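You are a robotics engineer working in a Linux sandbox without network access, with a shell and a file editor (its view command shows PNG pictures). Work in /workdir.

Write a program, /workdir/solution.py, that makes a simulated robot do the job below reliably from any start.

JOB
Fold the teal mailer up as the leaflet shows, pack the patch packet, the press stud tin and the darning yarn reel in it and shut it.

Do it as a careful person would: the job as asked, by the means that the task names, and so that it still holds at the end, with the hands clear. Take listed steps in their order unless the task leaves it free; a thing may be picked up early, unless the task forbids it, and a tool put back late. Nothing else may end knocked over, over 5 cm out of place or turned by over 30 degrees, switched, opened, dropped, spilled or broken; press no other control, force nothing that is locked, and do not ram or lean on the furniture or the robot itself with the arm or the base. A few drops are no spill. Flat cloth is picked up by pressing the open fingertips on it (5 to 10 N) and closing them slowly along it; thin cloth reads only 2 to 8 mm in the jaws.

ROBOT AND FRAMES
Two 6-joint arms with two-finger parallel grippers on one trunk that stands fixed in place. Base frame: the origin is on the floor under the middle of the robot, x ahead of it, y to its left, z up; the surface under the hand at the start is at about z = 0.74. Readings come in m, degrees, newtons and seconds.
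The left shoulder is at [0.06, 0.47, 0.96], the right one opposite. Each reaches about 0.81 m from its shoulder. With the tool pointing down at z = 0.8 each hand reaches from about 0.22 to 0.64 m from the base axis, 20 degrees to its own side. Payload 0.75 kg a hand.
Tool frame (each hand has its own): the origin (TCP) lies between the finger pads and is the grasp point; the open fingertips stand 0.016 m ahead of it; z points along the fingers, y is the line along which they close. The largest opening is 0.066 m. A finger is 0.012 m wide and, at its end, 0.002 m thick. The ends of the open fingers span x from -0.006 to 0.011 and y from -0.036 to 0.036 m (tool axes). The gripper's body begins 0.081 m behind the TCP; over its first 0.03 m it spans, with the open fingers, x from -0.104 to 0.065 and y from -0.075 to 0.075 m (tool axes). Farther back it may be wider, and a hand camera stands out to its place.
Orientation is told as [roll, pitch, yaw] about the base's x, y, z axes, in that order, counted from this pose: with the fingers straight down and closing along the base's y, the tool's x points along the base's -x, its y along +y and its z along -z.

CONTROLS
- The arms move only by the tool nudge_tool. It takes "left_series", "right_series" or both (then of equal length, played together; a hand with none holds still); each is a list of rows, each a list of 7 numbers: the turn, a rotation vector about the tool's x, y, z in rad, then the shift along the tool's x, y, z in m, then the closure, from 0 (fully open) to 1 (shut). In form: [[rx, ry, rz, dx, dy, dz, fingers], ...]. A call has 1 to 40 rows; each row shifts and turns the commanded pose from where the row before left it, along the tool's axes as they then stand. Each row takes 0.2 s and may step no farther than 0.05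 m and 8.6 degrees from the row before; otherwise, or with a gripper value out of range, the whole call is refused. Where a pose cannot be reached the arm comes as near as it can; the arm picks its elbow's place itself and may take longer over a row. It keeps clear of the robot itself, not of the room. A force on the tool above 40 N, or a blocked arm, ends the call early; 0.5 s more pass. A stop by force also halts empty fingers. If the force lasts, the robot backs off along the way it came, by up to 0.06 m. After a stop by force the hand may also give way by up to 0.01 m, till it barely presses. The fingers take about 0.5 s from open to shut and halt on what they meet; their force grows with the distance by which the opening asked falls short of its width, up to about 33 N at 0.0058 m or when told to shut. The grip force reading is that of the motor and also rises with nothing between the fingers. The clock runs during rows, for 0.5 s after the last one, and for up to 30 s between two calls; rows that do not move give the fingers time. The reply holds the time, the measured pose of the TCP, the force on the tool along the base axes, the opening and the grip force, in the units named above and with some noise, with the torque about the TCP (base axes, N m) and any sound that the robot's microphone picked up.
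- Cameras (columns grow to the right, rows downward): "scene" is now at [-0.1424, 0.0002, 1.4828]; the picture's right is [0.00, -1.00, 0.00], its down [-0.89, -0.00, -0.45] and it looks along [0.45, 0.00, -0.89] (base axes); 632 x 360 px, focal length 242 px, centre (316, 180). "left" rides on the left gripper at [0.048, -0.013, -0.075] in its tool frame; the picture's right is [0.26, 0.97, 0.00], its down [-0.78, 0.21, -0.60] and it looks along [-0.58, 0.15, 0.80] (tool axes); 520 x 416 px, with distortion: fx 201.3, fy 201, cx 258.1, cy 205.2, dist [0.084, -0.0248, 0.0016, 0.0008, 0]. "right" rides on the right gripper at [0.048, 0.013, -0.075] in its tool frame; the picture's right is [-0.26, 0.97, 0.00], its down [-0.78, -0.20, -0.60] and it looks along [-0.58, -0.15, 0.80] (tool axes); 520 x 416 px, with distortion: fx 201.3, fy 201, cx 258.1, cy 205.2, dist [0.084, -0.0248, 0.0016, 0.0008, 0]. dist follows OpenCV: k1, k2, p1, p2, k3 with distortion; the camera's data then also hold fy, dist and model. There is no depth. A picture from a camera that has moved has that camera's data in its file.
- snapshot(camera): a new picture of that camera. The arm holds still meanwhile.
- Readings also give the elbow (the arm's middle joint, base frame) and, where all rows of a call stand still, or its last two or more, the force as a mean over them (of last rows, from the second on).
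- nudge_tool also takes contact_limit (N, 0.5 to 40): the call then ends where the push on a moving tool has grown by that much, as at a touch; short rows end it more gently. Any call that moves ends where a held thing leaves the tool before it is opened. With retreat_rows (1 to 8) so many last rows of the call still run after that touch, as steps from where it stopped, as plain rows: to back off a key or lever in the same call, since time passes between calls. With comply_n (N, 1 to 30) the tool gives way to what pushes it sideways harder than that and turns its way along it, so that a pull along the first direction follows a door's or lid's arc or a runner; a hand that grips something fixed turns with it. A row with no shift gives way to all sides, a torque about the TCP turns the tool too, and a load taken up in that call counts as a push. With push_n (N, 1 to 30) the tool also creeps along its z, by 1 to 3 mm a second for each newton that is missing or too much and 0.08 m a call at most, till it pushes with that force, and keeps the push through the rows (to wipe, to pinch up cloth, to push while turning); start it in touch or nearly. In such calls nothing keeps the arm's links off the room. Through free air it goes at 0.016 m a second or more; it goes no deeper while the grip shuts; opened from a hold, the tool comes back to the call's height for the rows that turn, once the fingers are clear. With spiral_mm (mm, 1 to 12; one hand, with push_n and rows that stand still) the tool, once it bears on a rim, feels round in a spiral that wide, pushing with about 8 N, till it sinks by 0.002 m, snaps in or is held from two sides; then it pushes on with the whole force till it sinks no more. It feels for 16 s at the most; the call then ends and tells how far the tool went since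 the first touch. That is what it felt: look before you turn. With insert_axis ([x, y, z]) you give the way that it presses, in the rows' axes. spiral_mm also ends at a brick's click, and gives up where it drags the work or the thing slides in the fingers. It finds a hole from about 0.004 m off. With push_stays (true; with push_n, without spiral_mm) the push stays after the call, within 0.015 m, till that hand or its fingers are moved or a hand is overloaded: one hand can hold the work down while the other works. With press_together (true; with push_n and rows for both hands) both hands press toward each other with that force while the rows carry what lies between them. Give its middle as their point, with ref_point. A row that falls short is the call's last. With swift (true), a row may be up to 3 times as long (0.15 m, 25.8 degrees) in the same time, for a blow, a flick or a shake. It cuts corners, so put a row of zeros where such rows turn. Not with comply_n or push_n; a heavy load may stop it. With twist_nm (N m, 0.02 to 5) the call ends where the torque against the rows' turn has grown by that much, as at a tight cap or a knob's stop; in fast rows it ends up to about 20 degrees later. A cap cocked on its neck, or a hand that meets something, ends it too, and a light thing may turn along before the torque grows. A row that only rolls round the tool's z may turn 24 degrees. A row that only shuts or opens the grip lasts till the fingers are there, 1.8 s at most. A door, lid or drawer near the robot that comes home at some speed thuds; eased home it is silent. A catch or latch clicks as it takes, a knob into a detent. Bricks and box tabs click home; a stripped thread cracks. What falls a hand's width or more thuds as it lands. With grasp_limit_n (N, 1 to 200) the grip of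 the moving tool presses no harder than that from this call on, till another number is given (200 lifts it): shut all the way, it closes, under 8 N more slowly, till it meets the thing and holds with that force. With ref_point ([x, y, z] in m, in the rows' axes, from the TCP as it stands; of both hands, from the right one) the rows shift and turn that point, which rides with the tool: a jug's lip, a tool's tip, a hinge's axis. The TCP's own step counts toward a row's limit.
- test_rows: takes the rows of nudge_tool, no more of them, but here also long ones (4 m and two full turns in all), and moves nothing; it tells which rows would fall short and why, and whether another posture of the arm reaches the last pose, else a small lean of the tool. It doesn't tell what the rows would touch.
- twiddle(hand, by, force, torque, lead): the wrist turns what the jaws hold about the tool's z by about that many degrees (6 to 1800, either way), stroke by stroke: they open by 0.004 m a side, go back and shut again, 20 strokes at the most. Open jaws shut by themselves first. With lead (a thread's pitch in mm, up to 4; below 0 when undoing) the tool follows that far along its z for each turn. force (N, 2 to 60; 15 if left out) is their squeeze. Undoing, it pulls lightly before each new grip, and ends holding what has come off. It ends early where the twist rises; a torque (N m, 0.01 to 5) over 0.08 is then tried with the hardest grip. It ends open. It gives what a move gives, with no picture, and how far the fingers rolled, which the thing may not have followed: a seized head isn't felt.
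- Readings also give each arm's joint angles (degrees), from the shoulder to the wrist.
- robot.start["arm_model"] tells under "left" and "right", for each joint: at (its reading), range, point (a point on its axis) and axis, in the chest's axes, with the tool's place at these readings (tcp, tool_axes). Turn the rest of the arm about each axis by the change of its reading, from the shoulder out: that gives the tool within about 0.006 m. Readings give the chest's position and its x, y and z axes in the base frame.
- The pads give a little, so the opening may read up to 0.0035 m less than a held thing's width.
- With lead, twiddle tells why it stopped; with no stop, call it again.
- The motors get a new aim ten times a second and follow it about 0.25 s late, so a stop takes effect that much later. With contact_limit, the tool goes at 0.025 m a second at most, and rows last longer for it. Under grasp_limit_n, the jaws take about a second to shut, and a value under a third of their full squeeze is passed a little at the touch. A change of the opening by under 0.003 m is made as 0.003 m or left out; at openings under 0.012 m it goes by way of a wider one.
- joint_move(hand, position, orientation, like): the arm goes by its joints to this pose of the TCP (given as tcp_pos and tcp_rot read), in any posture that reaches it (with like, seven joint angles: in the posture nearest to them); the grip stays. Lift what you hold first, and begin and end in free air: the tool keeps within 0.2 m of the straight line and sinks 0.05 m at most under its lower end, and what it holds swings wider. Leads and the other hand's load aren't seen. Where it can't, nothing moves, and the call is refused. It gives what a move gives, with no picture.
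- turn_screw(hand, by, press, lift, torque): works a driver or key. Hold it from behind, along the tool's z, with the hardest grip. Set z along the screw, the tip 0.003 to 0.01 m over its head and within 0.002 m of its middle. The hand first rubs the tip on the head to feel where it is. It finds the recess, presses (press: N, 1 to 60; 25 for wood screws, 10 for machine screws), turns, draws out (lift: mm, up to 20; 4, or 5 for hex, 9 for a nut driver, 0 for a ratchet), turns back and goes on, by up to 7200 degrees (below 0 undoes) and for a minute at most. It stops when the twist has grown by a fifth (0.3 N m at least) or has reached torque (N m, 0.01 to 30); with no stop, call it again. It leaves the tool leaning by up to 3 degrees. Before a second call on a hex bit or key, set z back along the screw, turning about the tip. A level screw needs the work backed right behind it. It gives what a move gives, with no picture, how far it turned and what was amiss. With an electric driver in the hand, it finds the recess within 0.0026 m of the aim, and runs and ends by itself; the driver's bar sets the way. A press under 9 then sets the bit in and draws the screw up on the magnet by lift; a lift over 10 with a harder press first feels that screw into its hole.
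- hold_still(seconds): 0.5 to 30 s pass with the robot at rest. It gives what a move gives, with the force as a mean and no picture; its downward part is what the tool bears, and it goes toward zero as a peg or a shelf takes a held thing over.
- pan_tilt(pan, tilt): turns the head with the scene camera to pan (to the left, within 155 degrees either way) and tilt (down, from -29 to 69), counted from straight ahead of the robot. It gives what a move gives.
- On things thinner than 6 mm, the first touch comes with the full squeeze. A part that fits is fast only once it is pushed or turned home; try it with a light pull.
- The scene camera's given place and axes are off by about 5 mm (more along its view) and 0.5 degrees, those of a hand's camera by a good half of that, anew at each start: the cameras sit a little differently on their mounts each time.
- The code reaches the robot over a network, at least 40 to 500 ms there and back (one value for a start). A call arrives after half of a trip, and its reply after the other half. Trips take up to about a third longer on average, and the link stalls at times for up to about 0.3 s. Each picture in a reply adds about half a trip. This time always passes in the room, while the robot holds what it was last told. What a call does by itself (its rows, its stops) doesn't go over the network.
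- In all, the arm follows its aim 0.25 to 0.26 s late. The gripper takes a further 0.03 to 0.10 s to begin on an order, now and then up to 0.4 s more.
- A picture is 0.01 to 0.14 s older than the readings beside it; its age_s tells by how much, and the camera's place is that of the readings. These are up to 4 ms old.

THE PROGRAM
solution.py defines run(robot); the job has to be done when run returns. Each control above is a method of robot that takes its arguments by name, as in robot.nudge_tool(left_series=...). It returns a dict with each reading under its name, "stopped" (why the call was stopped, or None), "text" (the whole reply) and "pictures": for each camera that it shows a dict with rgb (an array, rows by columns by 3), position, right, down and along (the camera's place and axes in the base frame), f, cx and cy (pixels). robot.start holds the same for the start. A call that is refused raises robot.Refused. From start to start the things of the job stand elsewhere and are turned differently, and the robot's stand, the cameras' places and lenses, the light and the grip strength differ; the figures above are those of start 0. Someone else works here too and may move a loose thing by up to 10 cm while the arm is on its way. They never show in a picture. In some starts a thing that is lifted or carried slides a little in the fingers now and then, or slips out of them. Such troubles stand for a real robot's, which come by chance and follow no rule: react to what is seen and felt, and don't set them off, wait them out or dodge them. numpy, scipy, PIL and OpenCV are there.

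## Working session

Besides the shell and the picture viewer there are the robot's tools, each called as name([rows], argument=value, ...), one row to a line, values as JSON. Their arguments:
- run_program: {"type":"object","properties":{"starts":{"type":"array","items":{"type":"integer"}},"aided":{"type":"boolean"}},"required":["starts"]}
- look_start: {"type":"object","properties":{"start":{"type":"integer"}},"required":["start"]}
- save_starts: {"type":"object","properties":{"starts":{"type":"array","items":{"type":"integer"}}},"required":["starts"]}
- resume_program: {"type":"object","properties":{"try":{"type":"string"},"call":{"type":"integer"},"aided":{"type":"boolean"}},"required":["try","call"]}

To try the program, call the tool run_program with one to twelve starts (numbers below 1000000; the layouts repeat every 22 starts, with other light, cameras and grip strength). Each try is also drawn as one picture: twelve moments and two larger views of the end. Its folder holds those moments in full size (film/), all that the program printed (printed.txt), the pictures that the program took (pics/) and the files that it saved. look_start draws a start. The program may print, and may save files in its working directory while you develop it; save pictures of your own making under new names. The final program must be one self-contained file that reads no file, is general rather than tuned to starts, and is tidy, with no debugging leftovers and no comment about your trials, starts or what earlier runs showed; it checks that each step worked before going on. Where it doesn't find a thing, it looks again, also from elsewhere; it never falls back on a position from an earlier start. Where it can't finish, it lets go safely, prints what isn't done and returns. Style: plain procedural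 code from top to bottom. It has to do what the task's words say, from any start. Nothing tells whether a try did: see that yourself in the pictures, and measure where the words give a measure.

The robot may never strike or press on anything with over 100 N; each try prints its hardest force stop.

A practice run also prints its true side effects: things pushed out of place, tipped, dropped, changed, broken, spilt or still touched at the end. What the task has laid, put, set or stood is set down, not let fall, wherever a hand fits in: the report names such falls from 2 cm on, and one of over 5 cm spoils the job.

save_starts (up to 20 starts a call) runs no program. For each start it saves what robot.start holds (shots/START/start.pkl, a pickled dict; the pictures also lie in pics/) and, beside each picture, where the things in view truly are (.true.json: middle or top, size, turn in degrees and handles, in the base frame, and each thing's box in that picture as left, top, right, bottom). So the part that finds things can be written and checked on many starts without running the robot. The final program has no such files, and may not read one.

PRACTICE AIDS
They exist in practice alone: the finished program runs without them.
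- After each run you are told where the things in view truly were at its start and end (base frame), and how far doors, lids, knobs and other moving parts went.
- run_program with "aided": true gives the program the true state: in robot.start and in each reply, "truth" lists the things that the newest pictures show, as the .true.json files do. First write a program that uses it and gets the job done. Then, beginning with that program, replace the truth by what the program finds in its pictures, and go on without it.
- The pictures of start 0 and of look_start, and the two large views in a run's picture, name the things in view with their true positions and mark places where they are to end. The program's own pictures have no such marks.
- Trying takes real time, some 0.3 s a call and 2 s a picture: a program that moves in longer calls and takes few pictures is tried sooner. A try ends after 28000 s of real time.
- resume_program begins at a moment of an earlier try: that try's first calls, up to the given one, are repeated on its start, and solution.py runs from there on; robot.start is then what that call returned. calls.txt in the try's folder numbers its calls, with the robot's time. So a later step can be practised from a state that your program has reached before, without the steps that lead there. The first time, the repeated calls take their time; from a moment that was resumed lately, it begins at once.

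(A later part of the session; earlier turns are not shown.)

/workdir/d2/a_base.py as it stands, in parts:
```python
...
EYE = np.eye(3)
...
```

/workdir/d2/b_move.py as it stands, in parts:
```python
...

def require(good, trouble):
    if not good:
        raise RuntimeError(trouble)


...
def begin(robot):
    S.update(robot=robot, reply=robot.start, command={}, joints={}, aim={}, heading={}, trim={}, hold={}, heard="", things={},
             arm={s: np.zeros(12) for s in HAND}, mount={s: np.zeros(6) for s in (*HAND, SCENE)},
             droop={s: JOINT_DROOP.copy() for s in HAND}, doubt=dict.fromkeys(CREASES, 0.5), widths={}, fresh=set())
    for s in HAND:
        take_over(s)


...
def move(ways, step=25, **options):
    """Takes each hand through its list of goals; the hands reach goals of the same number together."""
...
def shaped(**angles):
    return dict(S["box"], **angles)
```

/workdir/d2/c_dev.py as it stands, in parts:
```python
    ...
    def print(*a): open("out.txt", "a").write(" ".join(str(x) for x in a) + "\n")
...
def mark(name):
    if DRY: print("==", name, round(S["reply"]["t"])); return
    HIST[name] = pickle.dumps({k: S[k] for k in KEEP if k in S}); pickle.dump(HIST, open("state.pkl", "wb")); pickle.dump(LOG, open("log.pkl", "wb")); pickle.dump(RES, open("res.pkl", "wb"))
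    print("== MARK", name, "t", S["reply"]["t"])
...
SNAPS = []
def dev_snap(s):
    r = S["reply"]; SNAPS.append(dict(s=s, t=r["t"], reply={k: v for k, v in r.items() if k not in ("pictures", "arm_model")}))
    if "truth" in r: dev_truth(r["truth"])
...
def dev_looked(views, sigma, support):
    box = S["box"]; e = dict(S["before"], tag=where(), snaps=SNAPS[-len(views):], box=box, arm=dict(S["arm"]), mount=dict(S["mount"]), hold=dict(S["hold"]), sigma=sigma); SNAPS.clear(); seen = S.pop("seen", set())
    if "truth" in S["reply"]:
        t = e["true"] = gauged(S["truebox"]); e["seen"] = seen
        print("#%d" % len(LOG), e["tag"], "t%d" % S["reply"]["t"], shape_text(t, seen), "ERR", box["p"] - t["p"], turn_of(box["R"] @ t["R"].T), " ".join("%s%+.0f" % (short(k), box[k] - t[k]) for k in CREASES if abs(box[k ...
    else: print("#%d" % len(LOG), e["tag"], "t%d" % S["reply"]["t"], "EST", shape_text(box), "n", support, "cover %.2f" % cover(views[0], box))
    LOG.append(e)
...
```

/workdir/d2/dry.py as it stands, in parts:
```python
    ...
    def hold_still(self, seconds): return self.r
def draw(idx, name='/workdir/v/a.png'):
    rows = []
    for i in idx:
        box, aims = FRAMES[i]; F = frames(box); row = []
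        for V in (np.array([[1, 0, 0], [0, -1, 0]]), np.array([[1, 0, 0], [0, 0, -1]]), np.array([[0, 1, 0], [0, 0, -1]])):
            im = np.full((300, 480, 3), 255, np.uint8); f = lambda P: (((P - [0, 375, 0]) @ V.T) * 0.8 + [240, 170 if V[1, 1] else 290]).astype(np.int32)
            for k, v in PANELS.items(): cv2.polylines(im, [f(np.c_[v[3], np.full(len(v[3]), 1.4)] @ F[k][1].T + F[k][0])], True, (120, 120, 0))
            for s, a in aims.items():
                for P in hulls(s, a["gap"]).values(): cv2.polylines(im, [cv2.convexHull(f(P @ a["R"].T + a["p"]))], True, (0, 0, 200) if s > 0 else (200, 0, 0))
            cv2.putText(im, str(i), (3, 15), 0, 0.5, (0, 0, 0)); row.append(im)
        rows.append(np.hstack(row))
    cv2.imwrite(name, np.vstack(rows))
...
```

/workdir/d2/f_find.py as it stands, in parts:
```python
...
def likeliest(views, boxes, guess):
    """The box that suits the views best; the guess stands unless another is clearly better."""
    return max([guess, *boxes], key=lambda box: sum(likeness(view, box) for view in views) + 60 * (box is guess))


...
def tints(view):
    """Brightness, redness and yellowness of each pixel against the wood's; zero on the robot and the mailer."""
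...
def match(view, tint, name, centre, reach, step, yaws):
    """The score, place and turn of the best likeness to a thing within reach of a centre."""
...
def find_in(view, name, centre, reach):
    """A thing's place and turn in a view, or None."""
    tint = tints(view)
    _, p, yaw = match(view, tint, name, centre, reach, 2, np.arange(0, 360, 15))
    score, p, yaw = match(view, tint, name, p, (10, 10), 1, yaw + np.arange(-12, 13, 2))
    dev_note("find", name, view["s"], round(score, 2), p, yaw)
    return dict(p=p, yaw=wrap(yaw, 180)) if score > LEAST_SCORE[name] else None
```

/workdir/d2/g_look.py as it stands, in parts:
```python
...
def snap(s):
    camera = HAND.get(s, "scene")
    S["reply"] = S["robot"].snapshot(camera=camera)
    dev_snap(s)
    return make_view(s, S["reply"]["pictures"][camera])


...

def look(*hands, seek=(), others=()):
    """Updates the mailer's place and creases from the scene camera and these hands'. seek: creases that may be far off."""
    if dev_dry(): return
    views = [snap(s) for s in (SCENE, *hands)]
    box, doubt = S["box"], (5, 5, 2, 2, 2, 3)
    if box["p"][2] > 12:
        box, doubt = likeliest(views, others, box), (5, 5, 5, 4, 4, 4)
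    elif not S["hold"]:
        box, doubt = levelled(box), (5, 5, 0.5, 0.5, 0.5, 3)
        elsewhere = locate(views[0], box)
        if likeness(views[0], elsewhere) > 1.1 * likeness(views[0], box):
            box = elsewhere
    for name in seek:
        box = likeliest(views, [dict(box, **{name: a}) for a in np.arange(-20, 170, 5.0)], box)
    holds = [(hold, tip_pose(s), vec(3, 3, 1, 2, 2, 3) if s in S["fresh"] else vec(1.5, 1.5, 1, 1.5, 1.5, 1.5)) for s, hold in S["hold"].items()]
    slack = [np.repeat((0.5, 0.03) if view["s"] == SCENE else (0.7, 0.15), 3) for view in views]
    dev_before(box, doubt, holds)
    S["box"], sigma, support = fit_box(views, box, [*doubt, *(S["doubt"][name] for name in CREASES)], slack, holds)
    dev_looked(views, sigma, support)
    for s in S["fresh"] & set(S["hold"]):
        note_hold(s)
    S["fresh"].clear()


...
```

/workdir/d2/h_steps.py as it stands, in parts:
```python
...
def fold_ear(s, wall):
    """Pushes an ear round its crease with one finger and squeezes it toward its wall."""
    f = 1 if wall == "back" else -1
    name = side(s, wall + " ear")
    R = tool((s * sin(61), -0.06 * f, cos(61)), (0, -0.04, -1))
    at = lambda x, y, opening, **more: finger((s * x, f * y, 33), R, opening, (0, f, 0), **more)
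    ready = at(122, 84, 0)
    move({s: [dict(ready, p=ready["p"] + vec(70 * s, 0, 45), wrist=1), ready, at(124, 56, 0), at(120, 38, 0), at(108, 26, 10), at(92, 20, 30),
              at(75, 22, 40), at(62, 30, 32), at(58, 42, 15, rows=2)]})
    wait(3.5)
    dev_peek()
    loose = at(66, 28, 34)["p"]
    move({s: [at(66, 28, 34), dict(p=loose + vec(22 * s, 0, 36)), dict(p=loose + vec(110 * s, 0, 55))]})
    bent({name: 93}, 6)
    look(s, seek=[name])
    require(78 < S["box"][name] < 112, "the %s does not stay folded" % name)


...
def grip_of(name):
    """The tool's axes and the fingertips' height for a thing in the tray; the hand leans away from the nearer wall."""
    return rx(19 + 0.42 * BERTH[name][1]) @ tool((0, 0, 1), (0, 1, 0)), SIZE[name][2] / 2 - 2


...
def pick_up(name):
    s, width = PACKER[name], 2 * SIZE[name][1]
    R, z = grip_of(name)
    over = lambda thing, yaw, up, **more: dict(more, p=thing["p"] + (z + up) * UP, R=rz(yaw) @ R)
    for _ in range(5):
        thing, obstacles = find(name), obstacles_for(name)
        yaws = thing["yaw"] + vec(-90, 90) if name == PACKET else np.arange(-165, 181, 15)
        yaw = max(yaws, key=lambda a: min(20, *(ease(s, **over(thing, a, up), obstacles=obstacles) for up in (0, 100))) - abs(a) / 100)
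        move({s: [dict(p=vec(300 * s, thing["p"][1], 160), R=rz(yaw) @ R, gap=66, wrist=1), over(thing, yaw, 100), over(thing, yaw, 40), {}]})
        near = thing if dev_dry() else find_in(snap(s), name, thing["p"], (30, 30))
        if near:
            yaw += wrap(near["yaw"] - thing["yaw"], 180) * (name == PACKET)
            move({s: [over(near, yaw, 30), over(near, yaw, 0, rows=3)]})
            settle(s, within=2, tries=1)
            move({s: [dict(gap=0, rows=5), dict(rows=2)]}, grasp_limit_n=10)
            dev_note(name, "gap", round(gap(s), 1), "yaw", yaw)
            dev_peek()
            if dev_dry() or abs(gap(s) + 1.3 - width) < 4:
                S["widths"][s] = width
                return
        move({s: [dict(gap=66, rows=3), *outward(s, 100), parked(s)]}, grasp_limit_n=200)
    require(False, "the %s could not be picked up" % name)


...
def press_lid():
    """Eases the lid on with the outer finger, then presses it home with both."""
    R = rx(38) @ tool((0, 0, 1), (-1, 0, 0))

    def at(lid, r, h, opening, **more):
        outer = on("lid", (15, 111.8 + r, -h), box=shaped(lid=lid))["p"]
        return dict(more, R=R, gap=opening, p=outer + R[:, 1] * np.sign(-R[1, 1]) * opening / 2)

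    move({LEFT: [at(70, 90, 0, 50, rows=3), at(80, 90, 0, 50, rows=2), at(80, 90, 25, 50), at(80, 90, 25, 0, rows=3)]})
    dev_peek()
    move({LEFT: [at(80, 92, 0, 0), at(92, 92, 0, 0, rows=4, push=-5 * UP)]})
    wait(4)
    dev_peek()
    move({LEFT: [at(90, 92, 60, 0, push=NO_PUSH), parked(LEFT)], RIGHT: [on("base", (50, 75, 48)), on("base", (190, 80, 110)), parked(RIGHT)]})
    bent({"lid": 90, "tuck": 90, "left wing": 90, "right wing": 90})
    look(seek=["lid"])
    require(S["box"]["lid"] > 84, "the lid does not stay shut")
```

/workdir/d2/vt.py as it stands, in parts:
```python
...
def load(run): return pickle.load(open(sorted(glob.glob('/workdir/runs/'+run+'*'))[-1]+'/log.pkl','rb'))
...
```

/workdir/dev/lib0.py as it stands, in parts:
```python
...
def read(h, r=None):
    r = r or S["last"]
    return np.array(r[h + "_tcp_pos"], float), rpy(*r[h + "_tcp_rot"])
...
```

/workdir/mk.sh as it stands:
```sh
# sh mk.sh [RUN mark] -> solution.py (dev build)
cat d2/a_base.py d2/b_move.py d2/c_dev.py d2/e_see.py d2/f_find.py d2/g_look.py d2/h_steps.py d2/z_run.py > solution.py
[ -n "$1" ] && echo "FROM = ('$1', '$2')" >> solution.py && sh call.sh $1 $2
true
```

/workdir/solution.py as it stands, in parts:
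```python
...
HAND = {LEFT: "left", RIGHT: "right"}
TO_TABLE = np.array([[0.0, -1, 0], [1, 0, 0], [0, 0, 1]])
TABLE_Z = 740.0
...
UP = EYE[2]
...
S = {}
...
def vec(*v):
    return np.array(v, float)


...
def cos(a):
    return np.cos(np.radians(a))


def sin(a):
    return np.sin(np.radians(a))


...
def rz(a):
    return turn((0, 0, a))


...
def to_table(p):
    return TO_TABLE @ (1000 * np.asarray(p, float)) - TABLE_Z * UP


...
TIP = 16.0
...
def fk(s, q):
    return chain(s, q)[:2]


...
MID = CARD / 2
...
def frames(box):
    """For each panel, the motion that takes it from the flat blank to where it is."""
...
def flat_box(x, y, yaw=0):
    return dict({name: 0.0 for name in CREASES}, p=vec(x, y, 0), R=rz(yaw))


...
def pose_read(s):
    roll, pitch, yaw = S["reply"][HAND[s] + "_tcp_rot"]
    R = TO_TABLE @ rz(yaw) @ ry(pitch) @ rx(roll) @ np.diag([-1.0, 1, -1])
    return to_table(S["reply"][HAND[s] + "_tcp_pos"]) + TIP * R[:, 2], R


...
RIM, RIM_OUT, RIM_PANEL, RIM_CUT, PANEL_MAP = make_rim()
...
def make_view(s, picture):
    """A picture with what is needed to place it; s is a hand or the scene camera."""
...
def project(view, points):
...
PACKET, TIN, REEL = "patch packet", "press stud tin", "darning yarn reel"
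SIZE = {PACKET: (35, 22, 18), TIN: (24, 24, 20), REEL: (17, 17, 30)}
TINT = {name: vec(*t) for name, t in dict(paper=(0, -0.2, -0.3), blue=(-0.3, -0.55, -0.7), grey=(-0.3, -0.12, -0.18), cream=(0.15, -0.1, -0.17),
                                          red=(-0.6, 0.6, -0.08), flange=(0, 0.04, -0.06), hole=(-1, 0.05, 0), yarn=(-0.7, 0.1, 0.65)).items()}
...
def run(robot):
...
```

run_program(starts=[6,0,13,4], aided=true)

```text
start 6: the program crashed; ended at 4 s after 3 calls; force stops 0; side effects: none; picture: runs/036_start6/film.png
truly, at the start (base frame, m): teal mailer middle [0.371, -0.022, 0.741], turned -92.0 degrees; patch packet middle [0.523, 0.274, 0.749], turned 18.0 degrees; teal mailer inside top [0.375, -0.022, 0.743], turned -92.0 degrees; press stud tin middle [0.378, -0.311, 0.75], turned -125.0 degrees; darning yarn reel middle [0.505, -0.221, 0.755], turned -123.0 degrees; teal mailer right front ear middle [0.286, -0.133, 0.741], turned to -0.0 degrees (shut 90.0, open 0.0); teal mailer right outer wall middle [0.367, -0.144, 0.741], turned to -0.0 degrees (shut 90.0, open 0.0); teal mailer right wall top middle [0.367, -0.176, 0.741], turned to 0.0 degrees (shut 90.0, open 0.0); teal mailer right inner wall middle [0.366, -0.208, 0.741], turned to 0.0 degrees (shut 90.0, open 0.0); teal mailer left outer wall middle [0.375, 0.101, 0.741], turned to -0.0 degrees (shut 90.0, open 0.0); teal mailer left front ear middle [0.293, 0.094, 0.741], turned to -0.0 degrees (shut 90.0, open 0.0); teal mailer left wall top middle [0.376, 0.133, 0.741], turned to 0.0 degrees (shut 90.0, open 0.0); teal mailer right back ear middle [0.449, -0.138, 0.741], turned to 0.0 degrees (shut 90.0, open 0.0); teal mailer front wall middle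 [0.288, -0.019, 0.741], turned to 0.0 degrees (shut 90.0, open 0.0); teal mailer left inner wall middle [0.377, 0.165, 0.741], turned to 0.0 degrees (shut 90.0, open 0.0); teal mailer left back ear middle [0.456, 0.09, 0.741], turned to 0.0 degrees (shut 90.0, open 0.0)
truly, at the end (base frame, m): teal mailer middle [0.371, -0.022, 0.741], turned -92.0 degrees; patch packet middle [0.523, 0.274, 0.749], turned 18.0 degrees; teal mailer inside top [0.375, -0.022, 0.743], turned -92.0 degrees; press stud tin middle [0.378, -0.311, 0.75], turned -125.0 degrees; darning yarn reel middle [0.505, -0.221, 0.755], turned -123.0 degrees; teal mailer right inner wall middle [0.366, -0.208, 0.741], turned to 0.0 degrees (shut 90.0, open 0.0); teal mailer right wall top middle [0.367, -0.176, 0.741], turned to 0.0 degrees (shut 90.0, open 0.0); teal mailer left inner wall middle [0.377, 0.165, 0.741], turned to 0.0 degrees (shut 90.0, open 0.0); teal mailer right outer wall middle [0.367, -0.144, 0.741], turned to -0.0 degrees (shut 90.0, open 0.0); teal mailer right front ear middle [0.286, -0.133, 0.741], turned to -0.0 degrees (shut 90.0, open 0.0); teal mailer left wall top middle [0.376, 0.133, 0.741], turned to 0.0 degrees (shut 90.0, open 0.0); teal mailer right back ear middle [0.449, -0.138, 0.741], turned to 0.0 degrees (shut 90.0, open 0.0); teal mailer left outer wall middle [0.375, 0.101, 0.741], turned to -0.0 degrees (shut 90.0, open 0.0); teal mailer left front ear middle [0.293, 0.094, 0.741], turned to -0.0 degrees (shut 90.0, open 0.0); teal mailer left back ear middle [0.456, 0.09, 0.741], turned to 0.0 degrees (shut 90.0, open 0.0); teal mailer right lid wing middle [0.533, -0.13, 0.741], turned to 0.0 degrees (shut 90.0, open 0.0)
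truly, parts that move: teal mailer right front ear turns from 90 (shut) to 0 (open) degrees: -0 at the start, -0 to -0 on the way, -0 at the end; teal mailer right outer wall turns from 90 (shut) to 0 (open) degrees: -0 at the start, -0 to -0 on the way, -0 at the end; teal mailer right wall top turns from 90 (shut) to 0 (open) degrees: 0 at the start, 0 to 0 on the way, 0 at the end; teal mailer right inner wall turns from 90 (shut) to 0 (open) degrees: 0 at the start, 0 to 0 on the way, 0 at the end; teal mailer left outer wall turns from 90 (shut) to 0 (open) degrees: -0 at the start, -0 to -0 on the way, -0 at the end; teal mailer left front ear turns from 90 (shut) to 0 (open) degrees: -0 at the start, -0 to -0 on the way, -0 at the end; teal mailer left wall top turns from 90 (shut) to 0 (open) degrees: 0 at the start, 0 to 0 on the way, 0 at the end; teal mailer right back ear turns from 90 (shut) to 0 (open) degrees: 0 at the start, 0 to 0 on the way, 0 at the end
Traceback (most recent call last):
  File "solution.py", line 1373, in run
    step()
    ~~~~^^
  File "solution.py", line 1339, in get_ready
    calibrate()
    ~~~~~~~~~^^
  File "solution.py", line 845, in calibrate
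    views = [snap(SCENE)]
             ~~~~^^^^^^^
  File "solution.py", line 835, in snap
    dev_snap(s)
    ~~~~~~~~^^^
  File "solution.py", line 425, in dev_snap
    r = S["reply"]; SNAPS.append(dict(s=s, t=r["t"], reply={k: v for k, v in r.items() if k not in ("pictures", "arm_model")}))
                                             ~^^^^^
KeyError: 't'

During handling of the above exception, another exception occurred:

Traceback (most recent call last):
  File "solution.py", line 1382, in run
    mark("crash")
    ~~~~^^^^^^^^^
  File "solution.py", line 394, in mark
    print("== MARK", name, "t", S["reply"]["t"])
                                ~~~~~~~~~~^^^^^
KeyError: 't'

start 0: the program crashed; ended at 6 s after 3 calls; force stops 0; side effects: none; picture: runs/036_start0/film.png
truly, at the start (base frame, m): teal mailer middle [0.367, -0.061, 0.741], turned -109.0 degrees; patch packet middle [0.491, 0.206, 0.749], turned 33.0 degrees; teal mailer inside top [0.371, -0.063, 0.743], turned -109.0 degrees; press stud tin middle [0.392, -0.326, 0.75], turned -70.0 degrees; darning yarn reel middle [0.536, -0.29, 0.755], turned -91.0 degrees; teal mailer left front ear middle [0.326, 0.072, 0.741], turned to -0.0 degrees (shut 90.0, open 0.0); teal mailer left outer wall middle [0.406, 0.054, 0.741], turned to -0.0 degrees (shut 90.0, open 0.0); teal mailer front wall middle [0.289, -0.035, 0.741], turned to 0.0 degrees (shut 90.0, open 0.0); teal mailer left wall top middle [0.417, 0.085, 0.741], turned to 0.0 degrees (shut 90.0, open 0.0); teal mailer left inner wall middle [0.427, 0.115, 0.741], turned to 0.0 degrees (shut 90.0, open 0.0); teal mailer left back ear middle [0.481, 0.02, 0.741], turned to 0.0 degrees (shut 90.0, open 0.0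); teal mailer right back ear middle [0.408, -0.195, 0.741], turned to 0.0 degrees (shut 90.0, open 0.0); teal mailer back wall middle [0.446, -0.088, 0.741], turned to -0.0 degrees (shut 90.0, open 0.0); teal mailer right inner wall middle [0.307, -0.238, 0.741], turned to 0.0 degrees (shut 90.0, open 0.0); teal mailer right lid wing middle [0.49, -0.212, 0.741], turned to 0.0 degrees (shut 90.0, open 0.0); teal mailer right wall top middle [0.317, -0.208, 0.741], turned to 0.0 degrees (shut 90.0, open 0.0)
truly, at the end (base frame, m): teal mailer middle [0.367, -0.061, 0.741], turned -109.0 degrees; patch packet middle [0.491, 0.206, 0.749], turned 33.0 degrees; teal mailer inside top [0.371, -0.063, 0.743], turned -109.0 degrees; press stud tin middle [0.392, -0.326, 0.75], turned -70.0 degrees; darning yarn reel middle [0.536, -0.29, 0.755], turned -91.0 degrees; teal mailer right inner wall middle [0.307, -0.238, 0.741], turned to 0.0 degrees (shut 90.0, open 0.0); teal mailer right wall top middle [0.317, -0.208, 0.741], turned to 0.0 degrees (shut 90.0, open 0.0); teal mailer right outer wall middle [0.327, -0.177, 0.741], turned to -0.0 degrees (shut 90.0, open 0.0); teal mailer right back ear middle [0.408, -0.195, 0.741], turned to 0.0 degrees (shut 90.0, open 0.0); teal mailer right front ear middle [0.253, -0.143, 0.741], turned to -0.0 degrees (shut 90.0, open 0.0); teal mailer right lid wing middle [0.49, -0.212, 0.741], turned to 0.0 degrees (shut 90.0, open 0.0); teal mailer left inner wall middle [0.427, 0.115, 0.741], turned to 0.0 degrees (shut 90.0, open 0.0); teal mailer left front ear middle [0.326, 0.072, 0.741], turned to -0.0 degrees (shut 90.0, open 0.0); teal mailer left wall top middle [0.417, 0.085, 0.741], turned to 0.0 degrees (shut 90.0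, open 0.0); teal mailer back wall middle [0.446, -0.088, 0.741], turned to -0.0 degrees (shut 90.0, open 0.0); teal mailer left outer wall middle [0.406, 0.054, 0.741], turned to -0.0 degrees (shut 90.0, open 0.0)
truly, parts that move: teal mailer left front ear turns from 90 (shut) to 0 (open) degrees: -0 at the start, -0 to -0 on the way, -0 at the end; teal mailer left outer wall turns from 90 (shut) to 0 (open) degrees: -0 at the start, -0 to -0 on the way, -0 at the end; teal mailer front wall turns from 90 (shut) to 0 (open) degrees: 0 at the start, 0 to 0 on the way, 0 at the end; teal mailer left wall top turns from 90 (shut) to 0 (open) degrees: 0 at the start, 0 to 0 on the way, 0 at the end; teal mailer left inner wall turns from 90 (shut) to 0 (open) degrees: 0 at the start, 0 to 0 on the way, 0 at the end; teal mailer left back ear turns from 90 (shut) to 0 (open) degrees: 0 at the start, 0 to 0 on the way, 0 at the end; teal mailer right back ear turns from 90 (shut) to 0 (open) degrees: 0 at the start, 0 to 0 on the way, 0 at the end; teal mailer back wall turns from 90 (shut) to 0 (open) degrees: -0 at the start, -0 to -0 on the way, -0 at the end
Traceback (most recent call last):
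  File "solution.py", line 1373, in run
    step()
    ~~~~^^
  File "solution.py", line 1339, in get_ready
    calibrate()
    ~~~~~~~~~^^
  File "solution.py", line 845, in calibrate
    views = [snap(SCENE)]
             ~~~~^^^^^^^
  File "solution.py", line 835, in snap
    dev_snap(s)
    ~~~~~~~~^^^
  File "solution.py", line 425, in dev_snap
    r = S["reply"]; SNAPS.append(dict(s=s, t=r["t"], reply={k: v for k, v in r.items() if k not in ("pictures", "arm_model")}))
                                             ~^^^^^
KeyError: 't'

During handling of the above exception, another exception occurred:

Traceback (most recent call last):
  File "solution.py", line 1382, in run
    mark("crash")
    ~~~~^^^^^^^^^
  File "solution.py", line 394, in mark
    print("== MARK", name, "t", S["reply"]["t"])
                                ~~~~~~~~~~^^^^^
KeyError: 't'

start 13: the program crashed; ended at 5 s after 3 calls; force stops 0; side effects: none; picture: runs/036_start13/film.png
truly, at the start (base frame, m): teal mailer middle [0.388, -0.088, 0.741], turned -116.0 degrees; patch packet middle [0.32, 0.172, 0.749], turned -24.0 degrees; teal mailer inside top [0.392, -0.09, 0.743], turned -116.0 degrees; press stud tin middle [0.386, -0.326, 0.75], turned -91.0 degrees; darning yarn reel middle [0.466, -0.327, 0.755], turned -108.0 degrees; teal mailer left front ear middle [0.365, 0.05, 0.741], turned to -0.0 degrees (shut 90.0, open 0.0); teal mailer front wall middle [0.314, -0.051, 0.741], turned to 0.0 degrees (shut 90.0, open 0.0); teal mailer right lid wing middle [0.491, -0.253, 0.741], turned to 0.0 degrees (shut 90.0, open 0.0); teal mailer right back ear middle [0.412, -0.226, 0.741], turned to 0.0 degrees (shut 90.0, open 0.0); teal mailer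 left outer wall middle [0.442, 0.022, 0.741], turned to -0.0 degrees (shut 90.0, open 0.0); teal mailer right inner wall middle [0.306, -0.255, 0.741], turned to 0.0 degrees (shut 90.0, open 0.0); teal mailer left wall top middle [0.456, 0.051, 0.741], turned to 0.0 degrees (shut 90.0, open 0.0); teal mailer right wall top middle [0.32, -0.227, 0.741], turned to 0.0 degrees (shut 90.0, open 0.0); teal mailer right front ear middle [0.265, -0.154, 0.741], turned to -0.0 degrees (shut 90.0, open 0.0); teal mailer left inner wall middle [0.47, 0.08, 0.741], turned to 0.0 degrees (shut 90.0, open 0.0); teal mailer right outer wall middle [0.334, -0.198, 0.741], turned to -0.0 degrees (shut 90.0, open 0.0)
truly, at the end (base frame, m): teal mailer middle [0.388, -0.088, 0.741], turned -116.0 degrees; patch packet middle [0.32, 0.172, 0.749], turned -24.0 degrees; teal mailer inside top [0.392, -0.09, 0.743], turned -116.0 degrees; press stud tin middle [0.386, -0.326, 0.75], turned -91.0 degrees; darning yarn reel middle [0.466, -0.327, 0.755], turned -108.0 degrees; teal mailer right inner wall middle [0.306, -0.255, 0.741], turned to 0.0 degrees (shut 90.0, open 0.0); teal mailer right wall top middle [0.32, -0.227, 0.741], turned to 0.0 degrees (shut 90.0, open 0.0); teal mailer right outer wall middle [0.334, -0.198, 0.741], turned to -0.0 degrees (shut 90.0, open 0.0); teal mailer right back ear middle [0.412, -0.226, 0.741], turned to 0.0 degrees (shut 90.0, open 0.0); teal mailer right front ear middle [0.265, -0.154, 0.741], turned to -0.0 degrees (shut 90.0, open 0.0); teal mailer right lid wing middle [0.491, -0.253, 0.741], turned to 0.0 degrees (shut 90.0, open 0.0); teal mailer back wall middle [0.463, -0.124, 0.741], turned to -0.0 degrees (shut 90.0, open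 0.0); teal mailer front wall middle [0.314, -0.051, 0.741], turned to 0.0 degrees (shut 90.0, open 0.0); teal mailer lid middle [0.536, -0.16, 0.741], turned to -0.0 degrees (shut 90.0, open 0.0); teal mailer left front ear middle [0.365, 0.05, 0.741], turned to -0.0 degrees (shut 90.0, open 0.0); teal mailer left inner wall middle [0.47, 0.08, 0.741], turned to 0.0 degrees (shut 90.0, open 0.0)
truly, parts that move: teal mailer left front ear turns from 90 (shut) to 0 (open) degrees: -0 at the start, -0 to -0 on the way, -0 at the end; teal mailer front wall turns from 90 (shut) to 0 (open) degrees: 0 at the start, 0 to 0 on the way, 0 at the end; teal mailer right lid wing turns from 90 (shut) to 0 (open) degrees: 0 at the start, 0 to 0 on the way, 0 at the end; teal mailer right back ear turns from 90 (shut) to 0 (open) degrees: 0 at the start, 0 to 0 on the way, 0 at the end; teal mailer left outer wall turns from 90 (shut) to 0 (open) degrees: -0 at the start, -0 to -0 on the way, -0 at the end; teal mailer right inner wall turns from 90 (shut) to 0 (open) degrees: 0 at the start, 0 to 0 on the way, 0 at the end; teal mailer left wall top turns from 90 (shut) to 0 (open) degrees: 0 at the start, 0 to 0 on the way, 0 at the end; teal mailer right wall top turns from 90 (shut) to 0 (open) degrees: 0 at the start, 0 to 0 on the way, 0 at the end
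Traceback (most recent call last):
  File "solution.py", line 1373, in run
    step()
    ~~~~^^
  File "solution.py", line 1339, in get_ready
    calibrate()
    ~~~~~~~~~^^
  File "solution.py", line 845, in calibrate
    views = [snap(SCENE)]
             ~~~~^^^^^^^
  File "solution.py", line 835, in snap
    dev_snap(s)
    ~~~~~~~~^^^
  File "solution.py", line 425, in dev_snap
    r = S["reply"]; SNAPS.append(dict(s=s, t=r["t"], reply={k: v for k, v in r.items() if k not in ("pictures", "arm_model")}))
                                             ~^^^^^
KeyError: 't'

During handling of the above exception, another exception occurred:

Traceback (most recent call last):
  File "solution.py", line 1382, in run
    mark("crash")
    ~~~~^^^^^^^^^
  File "solution.py", line 394, in mark
    print("== MARK", name, "t", S["reply"]["t"])
                                ~~~~~~~~~~^^^^^
KeyError: 't'

start 4: the program crashed; ended at 4 s after 3 calls; force stops 0; side effects: none; picture: runs/036_start4/film.png
truly, at the start (base frame, m): teal mailer middle [0.355, -0.039, 0.741], turned -57.0 degrees; patch packet middle [0.396, 0.232, 0.749], turned -19.0 degrees; teal mailer inside top [0.359, -0.037, 0.743], turned -57.0 degrees; press stud tin middle [0.302, -0.26, 0.75], turned -53.0 degrees; darning yarn reel middle [0.446, -0.346, 0.755], turned -65.0 degrees; teal mailer right inner wall middle [0.457, -0.196, 0.741], turned to 0.0 degrees (shut 90.0, open 0.0); teal mailer right front ear middle [0.349, -0.179, 0.741], turned to -0.0 degrees (shut 90.0, open 0.0); teal mailer right wall top middle [0.44, -0.169, 0.741], turned to 0.0 degrees (shut 90.0, open 0.0); teal mailer right outer wall middle [0.422, -0.142, 0.741], turned to -0.0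 degrees (shut 90.0, open 0.0); teal mailer left outer wall middle [0.289, 0.063, 0.741], turned to -0.0 degrees (shut 90.0, open 0.0); teal mailer left wall top middle [0.271, 0.09, 0.741], turned to 0.0 degrees (shut 90.0, open 0.0); teal mailer right back ear middle [0.486, -0.09, 0.741], turned to 0.0 degrees (shut 90.0, open 0.0); teal mailer left inner wall middle [0.254, 0.117, 0.741], turned to 0.0 degrees (shut 90.0, open 0.0); teal mailer left front ear middle [0.225, 0.011, 0.741], turned to -0.0 degrees (shut 90.0, open 0.0); teal mailer left back ear middle [0.362, 0.1, 0.741], turned to 0.0 degrees (shut 90.0, open 0.0); teal mailer front wall middle [0.286, -0.085, 0.741], turned to 0.0 degrees (shut 90.0, open 0.0)
truly, at the end (base frame, m): teal mailer middle [0.355, -0.039, 0.741], turned -57.0 degrees; patch packet middle [0.396, 0.232, 0.749], turned -19.0 degrees; teal mailer inside top [0.359, -0.037, 0.743], turned -57.0 degrees; press stud tin middle [0.302, -0.26, 0.75], turned -53.0 degrees; darning yarn reel middle [0.446, -0.346, 0.755], turned -65.0 degrees; teal mailer right front ear middle [0.349, -0.179, 0.741], turned to -0.0 degrees (shut 90.0, open 0.0); teal mailer right inner wall middle [0.457, -0.196, 0.741], turned to 0.0 degrees (shut 90.0, open 0.0); teal mailer right wall top middle [0.44, -0.169, 0.741], turned to 0.0 degrees (shut 90.0, open 0.0); teal mailer right outer wall middle [0.422, -0.142, 0.741], turned to -0.0 degrees (shut 90.0, open 0.0); teal mailer left lid wing middle [0.438, 0.137, 0.741], turned to 0.0 degrees (shut 90.0, open 0.0); teal mailer left inner wall middle [0.254, 0.117, 0.741], turned to 0.0 degrees (shut 90.0, open 0.0); teal mailer left back ear middle [0.362, 0.1, 0.741], turned to 0.0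 degrees (shut 90.0, open 0.0); teal mailer left wall top middle [0.271, 0.09, 0.741], turned to 0.0 degrees (shut 90.0, open 0.0); teal mailer front wall middle [0.286, -0.085, 0.741], turned to 0.0 degrees (shut 90.0, open 0.0); teal mailer left outer wall middle [0.289, 0.063, 0.741], turned to -0.0 degrees (shut 90.0, open 0.0); teal mailer right back ear middle [0.486, -0.09, 0.741], turned to 0.0 degrees (shut 90.0, open 0.0)
truly, parts that move: teal mailer right inner wall turns from 90 (shut) to 0 (open) degrees: 0 at the start, 0 to 0 on the way, 0 at the end; teal mailer right front ear turns from 90 (shut) to 0 (open) degrees: -0 at the start, -0 to -0 on the way, -0 at the end; teal mailer right wall top turns from 90 (shut) to 0 (open) degrees: 0 at the start, 0 to 0 on the way, 0 at the end; teal mailer right outer wall turns from 90 (shut) to 0 (open) degrees: -0 at the start, -0 to -0 on the way, -0 at the end; teal mailer left outer wall turns from 90 (shut) to 0 (open) degrees: -0 at the start, -0 to -0 on the way, -0 at the end; teal mailer left wall top turns from 90 (shut) to 0 (open) degrees: 0 at the start, 0 to 0 on the way, 0 at the end; teal mailer right back ear turns from 90 (shut) to 0 (open) degrees: 0 at the start, 0 to 0 on the way, 0 at the end; teal mailer left inner wall turns from 90 (shut) to 0 (open) degrees: 0 at the start, 0 to 0 on the way, 0 at the end
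Traceback (most recent call last):
  File "solution.py", line 1373, in run
    step()
    ~~~~^^
  File "solution.py", line 1339, in get_ready
    calibrate()
    ~~~~~~~~~^^
  File "solution.py", line 845, in calibrate
    views = [snap(SCENE)]
             ~~~~^^^^^^^
  File "solution.py", line 835, in snap
    dev_snap(s)
    ~~~~~~~~^^^
  File "solution.py", line 425, in dev_snap
    r = S["reply"]; SNAPS.append(dict(s=s, t=r["t"], reply={k: v for k, v in r.items() if k not in ("pictures", "arm_model")}))
                                             ~^^^^^
KeyError: 't'

During handling of the above exception, another exception occurred:

Traceback (most recent call last):
  File "solution.py", line 1382, in run
    mark("crash")
    ~~~~^^^^^^^^^
  File "solution.py", line 394, in mark
    print("== MARK", name, "t", S["reply"]["t"])
                                ~~~~~~~~~~^^^^^
KeyError: 't'
```

```bash
cd /workdir && python3 - <<'E'
p='/workdir/d2/g_look.py'; s=open(p).read()
s=s.replace('''    S["reply"] = S["robot"].snapshot(camera=camera)
    dev_snap(s)
    return make_view(s, S["reply"]["pictures"][camera])''','''    reply = S["robot"].snapshot(camera=camera)
    dev_snap(s, reply)
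    return make_view(s, reply["pictures"][camera])''')
open(p,'w').write(s)
p='/workdir/d2/c_dev.py'; s=open(p).read()
s=s.replace('''def dev_snap(s):
    r = S["reply"]; SNAPS.append(dict(s=s, t=r["t"], reply={k: v for k, v in r.items() if k not in ("pictures", "arm_model")}))''','''def dev_snap(s, r):
    S["nsnap"] = S.get("nsnap", -1) + 1; SNAPS.append(dict(s=s, n=S["nsnap"], reply={k: v for k, v in S["reply"].items() if k not in ("pictures", "arm_model", "truth")}))''')
s=s.replace('''    if "truth" in S["reply"]:
        t = e''','''    if "truth" in S["robot"].start:
        t = e''')
s=s.replace('''    HIST[name] = pickle''','''    S["nsnap_at"] = S.get("nsnap", -1); HIST[name] = pickle''').replace('pickle.dump(LOG, open("log.pkl", "wb"))','pickle.dump(LOG + [dict(tag="end", count=S.get("nsnap", -1) + 1)], open("log.pkl", "wb"))')
open(p,'w').write(s)
E
cat > d2/fake.py <<'E'
# python3 d2/fake.py [file]: runs the program on a fake robot whose world is the program's own belief (catches Python errors)
import sys, os, pickle
src = open(sys.argv[1] if len(sys.argv) > 1 else '/workdir/solution.py').read(); os.makedirs('/tmp/fake', exist_ok=True); os.chdir('/tmp/fake'); open('out.txt', 'w')
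exec(src)
ITEM = {PACKET: [vec(-230, 400, 0), 70], TIN: [vec(250, 330, 0), 0], REEL: [vec(221, 505, 0), 0]}
class Fake:
    class Refused(Exception): pass
    def __init__(self):
        self.start = pickle.load(open('/workdir/shots/6/start.pkl', 'rb')); self.start["truth"] = []; self.r = dict(self.start); self.held = {}
        S["reply"] = self.start; self.mount = {}
        for s in HAND:
            P = self.start["pictures"][HAND[s]]; p, R = pose_read(s)
            self.mount[s] = (R.T @ (to_table(P["position"]) - p), R.T @ TO_TABLE @ np.column_stack([P[k] for k in ("right", "down", "along")]))
    def nudge_tool(self, left_series=None, right_series=None, **kw):
        self.r = dict(self.r, t=self.r["t"] + 0.2 * len(left_series or right_series) + 0.8, stopped=None, text="click")
        for s in HAND:
            q = S["joints"][s]; p, R = fk(s, q); h = HAND[s]; g = max(S["aim"][s]["gap"], 2.2)
            if s in self.held:
                ITEM[self.held[s]][0] = p * (1, 1, 0)
            self.held.pop(s, 0)
            for n, (c, _) in ITEM.items():
                if np.linalg.norm((c - p)[:2]) < 8 and g < 20: g = 2 * SIZE[n][1] - 1.3; self.held[s] = n
            self.r[h + "_tcp_pos"] = TO_TABLE.T @ (p - TIP * R[:, 2] + TABLE_Z * UP) / 1000
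            self.r[h + "_tcp_rot"] = Rotation.from_matrix(TO_TABLE.T @ R @ np.diag([-1., 1, -1])).as_euler("xyz", degrees=True)
            self.r[h + "_joint angles"] = np.insert(q, 2, 0); self.r[h + "_finger_gap"] = g / 1000
        return self.r
    def pan_tilt(self, **kw): return self.r
    def hold_still(self, seconds): return self.r
    def snapshot(self, camera):
        P = dict(self.start["pictures"][camera]); s = {"scene": 0, "left": -1, "right": 1}[camera]
        if s:
            p, R = fk(s, S["joints"][s]); c, A = p + R @ self.mount[s][0], TO_TABLE.T @ R @ self.mount[s][1]
            P.update(position=TO_TABLE.T @ (c + TABLE_Z * UP) / 1000, right=A[:, 0], down=A[:, 1], along=A[:, 2])
        keep = S["arm"], S["mount"]; S["arm"] = {k: 0 * v for k, v in keep[0].items()}; S["mount"] = {k: 0 * v for k, v in keep[1].items()}
        v = make_view(s, P); S["arm"], S["mount"] = keep; box = S.get("box") if "gauge" in S or S["arm"][1].any() else flat_box(20, 360, 15)
        wood = vec(200, 160, 110); im = np.zeros(P["rgb"].shape, np.uint8); im[:] = wood; base = np.log(wood + 12)
        def poly(pts, col):
            if ((pts - v["c"]) @ v["R"][:, 2] > 5).all(): cv2.fillPoly(im, [np.clip(8 * project(v, pts), -2e4, 2e4).astype(np.int32)], [float(x) for x in col], cv2.LINE_AA, 3)
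        def col(k): b, r, y = TINT[k]; g = b - (r - y) / 3; return np.exp(base + (g + r, g, g - y)) - 12
        for k, (p0, R0) in enumerate(frames(box).values()): poly(p0 + RIM[RIM_PANEL == k] @ R0.T, (40, 120, 120))
        for n, (c, yaw) in ITEM.items():
            l, w, h = SIZE[n]; ring = lambda r, z: np.array([c + (r * cos(a), r * sin(a), z) for a in range(0, 360, 15)])
            rect = lambda y0, y1, z: c + np.array([(-l, y0, z), (l, y0, z), (l, y1, z), (-l, y1, z)]) @ rz(yaw).T
            for z in np.linspace(0, h, 8):
                if n == PACKET: poly(rect(-w, w, z), col("grey"))
                elif n == TIN: poly(ring(w, z), col("red" if z > 11 else "grey"))
                else: poly(ring(15.5 if 2 < z < 27 else w, z), col("yarn" if 2 < z < 27 else "flange"))
            if n == PACKET: poly(rect(-w, w, h), col("paper")); poly(rect(-w, -9.3, h), col("blue"))
            if n == TIN: poly(ring(21.3, h), col("cream"))
        F = frames(box); back = lambda p: TO_TABLE.T @ (p + TABLE_Z * UP) / 1000
        truth = [dict(name="teal mailer " + k, now=box[n], centre=back(F[n][0] + F[n][1] @ vec(*c, MID))) for k, (n, c) in globals().get("TRUE", {}).items()] + [dict(name=n, centre=back(c), yaw=y, tilt=0) for n, (c, y) in ITEM.items()]
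        return dict(pictures={camera: dict(P, rgb=im)}, truth=truth, text="", stopped=None)
run(Fake())
os.system("wc -l out.txt; tail -n 12 out.txt | cut -c1-200")
E
sh mk.sh; time OMP_NUM_THREADS=1 python3 d2/fake.py
```

```text
103 out.txt
== MARK sq1 t 160.00000000000003
   >> click
#17 (fold_ear) t164 p [  0.4 374.1   1.6] r [1.8 0.1 0.3] front=93 back=86 Lbe=-10 Rbe=-7  | R dp [-1. -1.  4.] dr [ 0.  0. -0.] err [-0.  0.  0.]
   >> click
#18 fold_ear t166 p [  0.4 374.1   1.6] r [1.8 0.1 0.3] front=93 back=86 Lbe=93 Rbe=-7 ERR [-0.3  0.6  1.3] [ 0.7 -0.   0.2]  n 388
   >> click
#19 (fold_ear) t171 p [  0.2 372.3   2.9] r [2.5 0.1 0.4] front=93 back=83 lid=4 Lbe=92 Rbe=-8  | R dp [-1. -1.  5.] dr [-0.  0. -0.] err [-0.  0.  0.]
   >> click
#20 fold_ear t173 p [  0.2 372.3   2.9] r [2.5 0.1 0.4] front=93 back=83 lid=4 Lfe=93 Lbe=92 Rbe=-8 ERR [-0.4  1.4 -0.2] [ 1.3 -0.2  0.1] Lfe+37 n 465
TROUBLE lears the left front ear does not stay folded
#21 (run) t173 p [  0.  371.3   2.7] r [ 3.8 -0.1  0.4] front=96 back=82 lid=4 Lfe=130 Lbe=92 Rbe=-8  | R dp [-0. -2.  6.] dr [1. 0. 0.] err [-0.  0.  0.]
== MARK trouble t 173.2000000000001
real	0m11.168s
user	0m10.790s
sys	0m0.285s
```

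```bash
cd /workdir && python3 - <<'E'
p='/workdir/d2/g_look.py'; s=open(p).read()
s=s.replace('''def look(*hands, seek=(), others=()):
    """Updates the mailer's place and creases from the scene camera and these hands'. seek: creases that may be far off."""''','''def look(*hands, others=()):
    """Updates the mailer's place and creases from the scene camera and these hands'. others: what else it may be like."""''')
s=s.replace('''    box, doubt = S["box"], (5, 5, 2, 2, 2, 3)
    if box["p"][2] > 12:
        box, doubt = likeliest(views, others, box), (5, 5, 5, 4, 4, 4)
''','''    box, doubt = likeliest(views, others, S["box"]), (5, 5, 2, 2, 2, 3)
    if box["p"][2] > 12:
        doubt = (5, 5, 5, 4, 4, 4)
''')
s=s.replace('''    for name in seek:
        box = likeliest(views, [dict(box, **{name: a}) for a in np.arange(-20, 170, 5.0)], box)
''','')
open(p,'w').write(s)
p='/workdir/d2/h_steps.py'; s=open(p).read()
s=s.replace('look(s, seek=[name])','look(s, others=[shaped(**{name: a}) for a in range(-20, 75, 10)])')
s=s.replace('look(seek=["lid"])','look(others=[shaped(lid=a) for a in range(0, 85, 6)])')
open(p,'w').write(s)
p='/workdir/d2/f_find.py'; s=open(p).read()
s=s.replace('+ 60 * (box is guess)','+ 200 * (box is guess)')
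open(p,'w').write(s)
p='/workdir/d2/fake.py'; s=open(p).read()
s=s.replace('run(Fake())','''def require(good, trouble):
    if not good: print("REQUIRE", trouble)
def dev_after(): pass
run(Fake())''').replace('tail -n 12 out.txt','grep -A9 Traceback out.txt; grep -e REQUIRE -e find -e yaw out.txt; tail -n 2 out.txt')
open(p,'w').write(s)
E
sh mk.sh; time OMP_NUM_THREADS=1 python3 d2/fake.py
```

```text
107 out.txt
Traceback (most recent call last):
  File "<string>", line 1371, in run
  File "<string>", line 1358, in <lambda>
  File "<string>", line 1231, in pack
  File "<string>", line 1165, in pick_up
  File "<string>", line 1165, in <lambda>
  File "<string>", line 1165, in <genexpr>
  File "<string>", line 1161, in <lambda>
TypeError: 'NoneType' object is not subscriptable

   . find patch packet 0 0.95 [-227.  398.    0.] 71
   . find press stud tin 0 0.85 [246. 327.   0.] 0
   . find darning yarn reel 0 0.91 [218. 500.   0.] 0
   . find patch packet 0 0.95 [-227.  398.    0.] 71
   . find patch packet -1 0.94 [-229.  398.    0.] 71
   . patch packet gap 42.7 yaw 161.0
   . find press stud tin 0 0.85 [246. 327.   0.] 0
   . find press stud tin 1 0.88 [249. 328.   0.] 0
   . press stud tin gap 46.7 yaw -30.0
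   . find patch packet 0 0.96 [-298.  331.    0.] 71
   . find patch packet -1 0.95 [-298.  332.    0.] 69
   . patch packet gap 42.7 yaw 159.0
   . find press stud tin 0 0.44 [ 59. 224.   0.] 0
   . find press stud tin 1 0.02 [238. 451.   0.] 0
   . find press stud tin 1 0.11 [188. 528.   0.] 0
   . find press stud tin 1 0.11 [198. 521.   0.] 0
REQUIRE the press stud tin is not in sight

== MARK crash t 297.2000000000005
real	0m18.072s
user	0m17.563s
sys	0m0.284s
```

```bash
cd /workdir && sed -i 's/            if s in self.held:/            if s in self.held and g < 20:/' d2/fake.py && time OMP_NUM_THREADS=1 python3 d2/fake.py | tail -12
```

```text
   . find darning yarn reel 1 0.26 [220. 502.   0.] 0
   . find darning yarn reel 0 0.91 [218. 500.   0.] 0
   . find darning yarn reel 1 0.26 [220. 502.   0.] 0
   . find darning yarn reel 0 0.91 [218. 500.   0.] 0
   . find darning yarn reel 1 0.26 [220. 502.   0.] 0
   . find darning yarn reel 0 0.91 [218. 500.   0.] 0
   . find darning yarn reel 1 0.26 [220. 502.   0.] 0
   . find darning yarn reel 0 0.91 [218. 500.   0.] 0
   . find darning yarn reel 1 0.26 [220. 502.   0.] 0
REQUIRE the darning yarn reel could not be picked up

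== MARK crash t 384.8000000000007
real	0m19.569s
user	0m18.933s
sys	0m0.339s
```

```bash
cd /workdir && cat > /tmp/dbg.py <<'E'
import sys; sys.argv=['x']
src=open('/workdir/d2/fake.py').read(); exec(src[:src.index('run(Fake())')])
import builtins
r=Fake(); begin(r); S["box"]=flat_box(0,378); S["gauge"]=1; S["gauge"]=(np.zeros(3),EYE)
R,z=grip_of(REEL); ims=[]
for yaw in (0,60,-60,165):
    move({1:[dict(p=ITEM[REEL][0]+(z+40)*UP,R=rz(yaw)@R,gap=66,wrist=1)]})
    v=snap(1); t=tints(v); builtins.print(yaw,match(v,t,REEL,ITEM[REEL][0],(30,30),2,[0]), v["c"]-ITEM[REEL][0]); ims.append(v["rgb"][:,:,::-1])
cv2.imwrite('/workdir/v/a.png',cv2.resize(np.hstack(ims),None,fx=.5,fy=.5))
E
python3 /tmp/dbg.py; grep -n "reel" /tmp/fake/out.txt | head -3
```

```text
0 (0.31177225708961487, array([221., 505.,   0.]), 0) [ 12.8  30.7 151.1]
60 (0.32391658425331116, array([221., 505.,   0.]), 0) [-20.2  26.5 151.1]
-60 (0.3241354525089264, array([221., 505.,   0.]), 0) [ 33.    4.3 151.1]
165 (0.31975093483924866, array([221., 505.,   0.]), 0) [-20.3 -26.4 151.1]
3:   ITEM darning yarn reel [221. 505.   0.] 0 0 t 5.8[ WARN:0@0.551] global loadsave.cpp:1063 imwrite_ Unsupported depth image for selected encoder is fallbacked to CV_8U.
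```

```bash
cd /workdir && python3 - <<'E'
p='/workdir/d2/h_steps.py'; s=open(p).read()
s=s.replace('''        move({s: [dict(p=vec(300 * s, thing["p"][1], 160), R=rz(yaw) @ R, gap=66, wrist=1), over(thing, yaw, 100), over(thing, yaw, 40), {}]})
''','''        aslant = dict(p=thing["p"] + rz(yaw) @ vec(0, 40, z + 35))
        move({s: [dict(p=vec(300 * s, thing["p"][1], 150), R=rz(yaw) @ R, gap=66, wrist=1), over(thing, yaw, 90), aslant, {}]})
''')
open(p,'w').write(s)
E
sh mk.sh; time OMP_NUM_THREADS=1 python3 d2/fake.py | tail -12
```

```text
   . find darning yarn reel 1 0.61 [220. 502.   0.] 0
   . find darning yarn reel 0 0.91 [218. 500.   0.] 0
   . find darning yarn reel 1 0.61 [220. 502.   0.] 0
   . find darning yarn reel 0 0.91 [218. 500.   0.] 0
   . find darning yarn reel 1 0.61 [220. 502.   0.] 0
   . find darning yarn reel 0 0.91 [218. 500.   0.] 0
   . find darning yarn reel 1 0.61 [220. 502.   0.] 0
   . find darning yarn reel 0 0.91 [218. 500.   0.] 0
   . find darning yarn reel 1 0.61 [220. 502.   0.] 0
REQUIRE the darning yarn reel could not be picked up

== MARK crash t 384.60000000000076
real	0m18.199s
user	0m17.456s
sys	0m0.411s
```

```bash
cd /workdir && sed -i 's/vec(0, 40, z + 35))/vec(0, 55, z + 35))/' d2/h_steps.py && sed -i 's/if score > LEAST_SCORE\[name\] else None/if score > LEAST_SCORE[name] - 0.12 * (max(reach) < 50) else None/' d2/f_find.py && sh mk.sh; time OMP_NUM_THREADS=1 python3 d2/fake.py | tail -8
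```

```text
   . find press stud tin 0 0.88 [297. 330.   0.] 0
   . find press stud tin 1 0.86 [300. 329.   0.] 0
   . press stud tin gap 46.7 yaw -30.0
   . find darning yarn reel 0 0.91 [218. 500.   0.] 0
   . find darning yarn reel 1 0.65 [220. 501.   0.] 0
   . darning yarn reel gap 32.7 yaw -15.0
#76 press_lid t409 p [  1.5 330.7   0.8] r [ 0.8 -1.6  3.3] front=78 back=90 lid=90 tuck=90 Lwing=90 Rwing=90 ERR [-0.9  0.3 -0.7] [-0.8  1.4  1. ]  n 176
== MARK shut t 409.60000000000076
real	0m23.178s
user	0m22.592s
sys	0m0.225s
```

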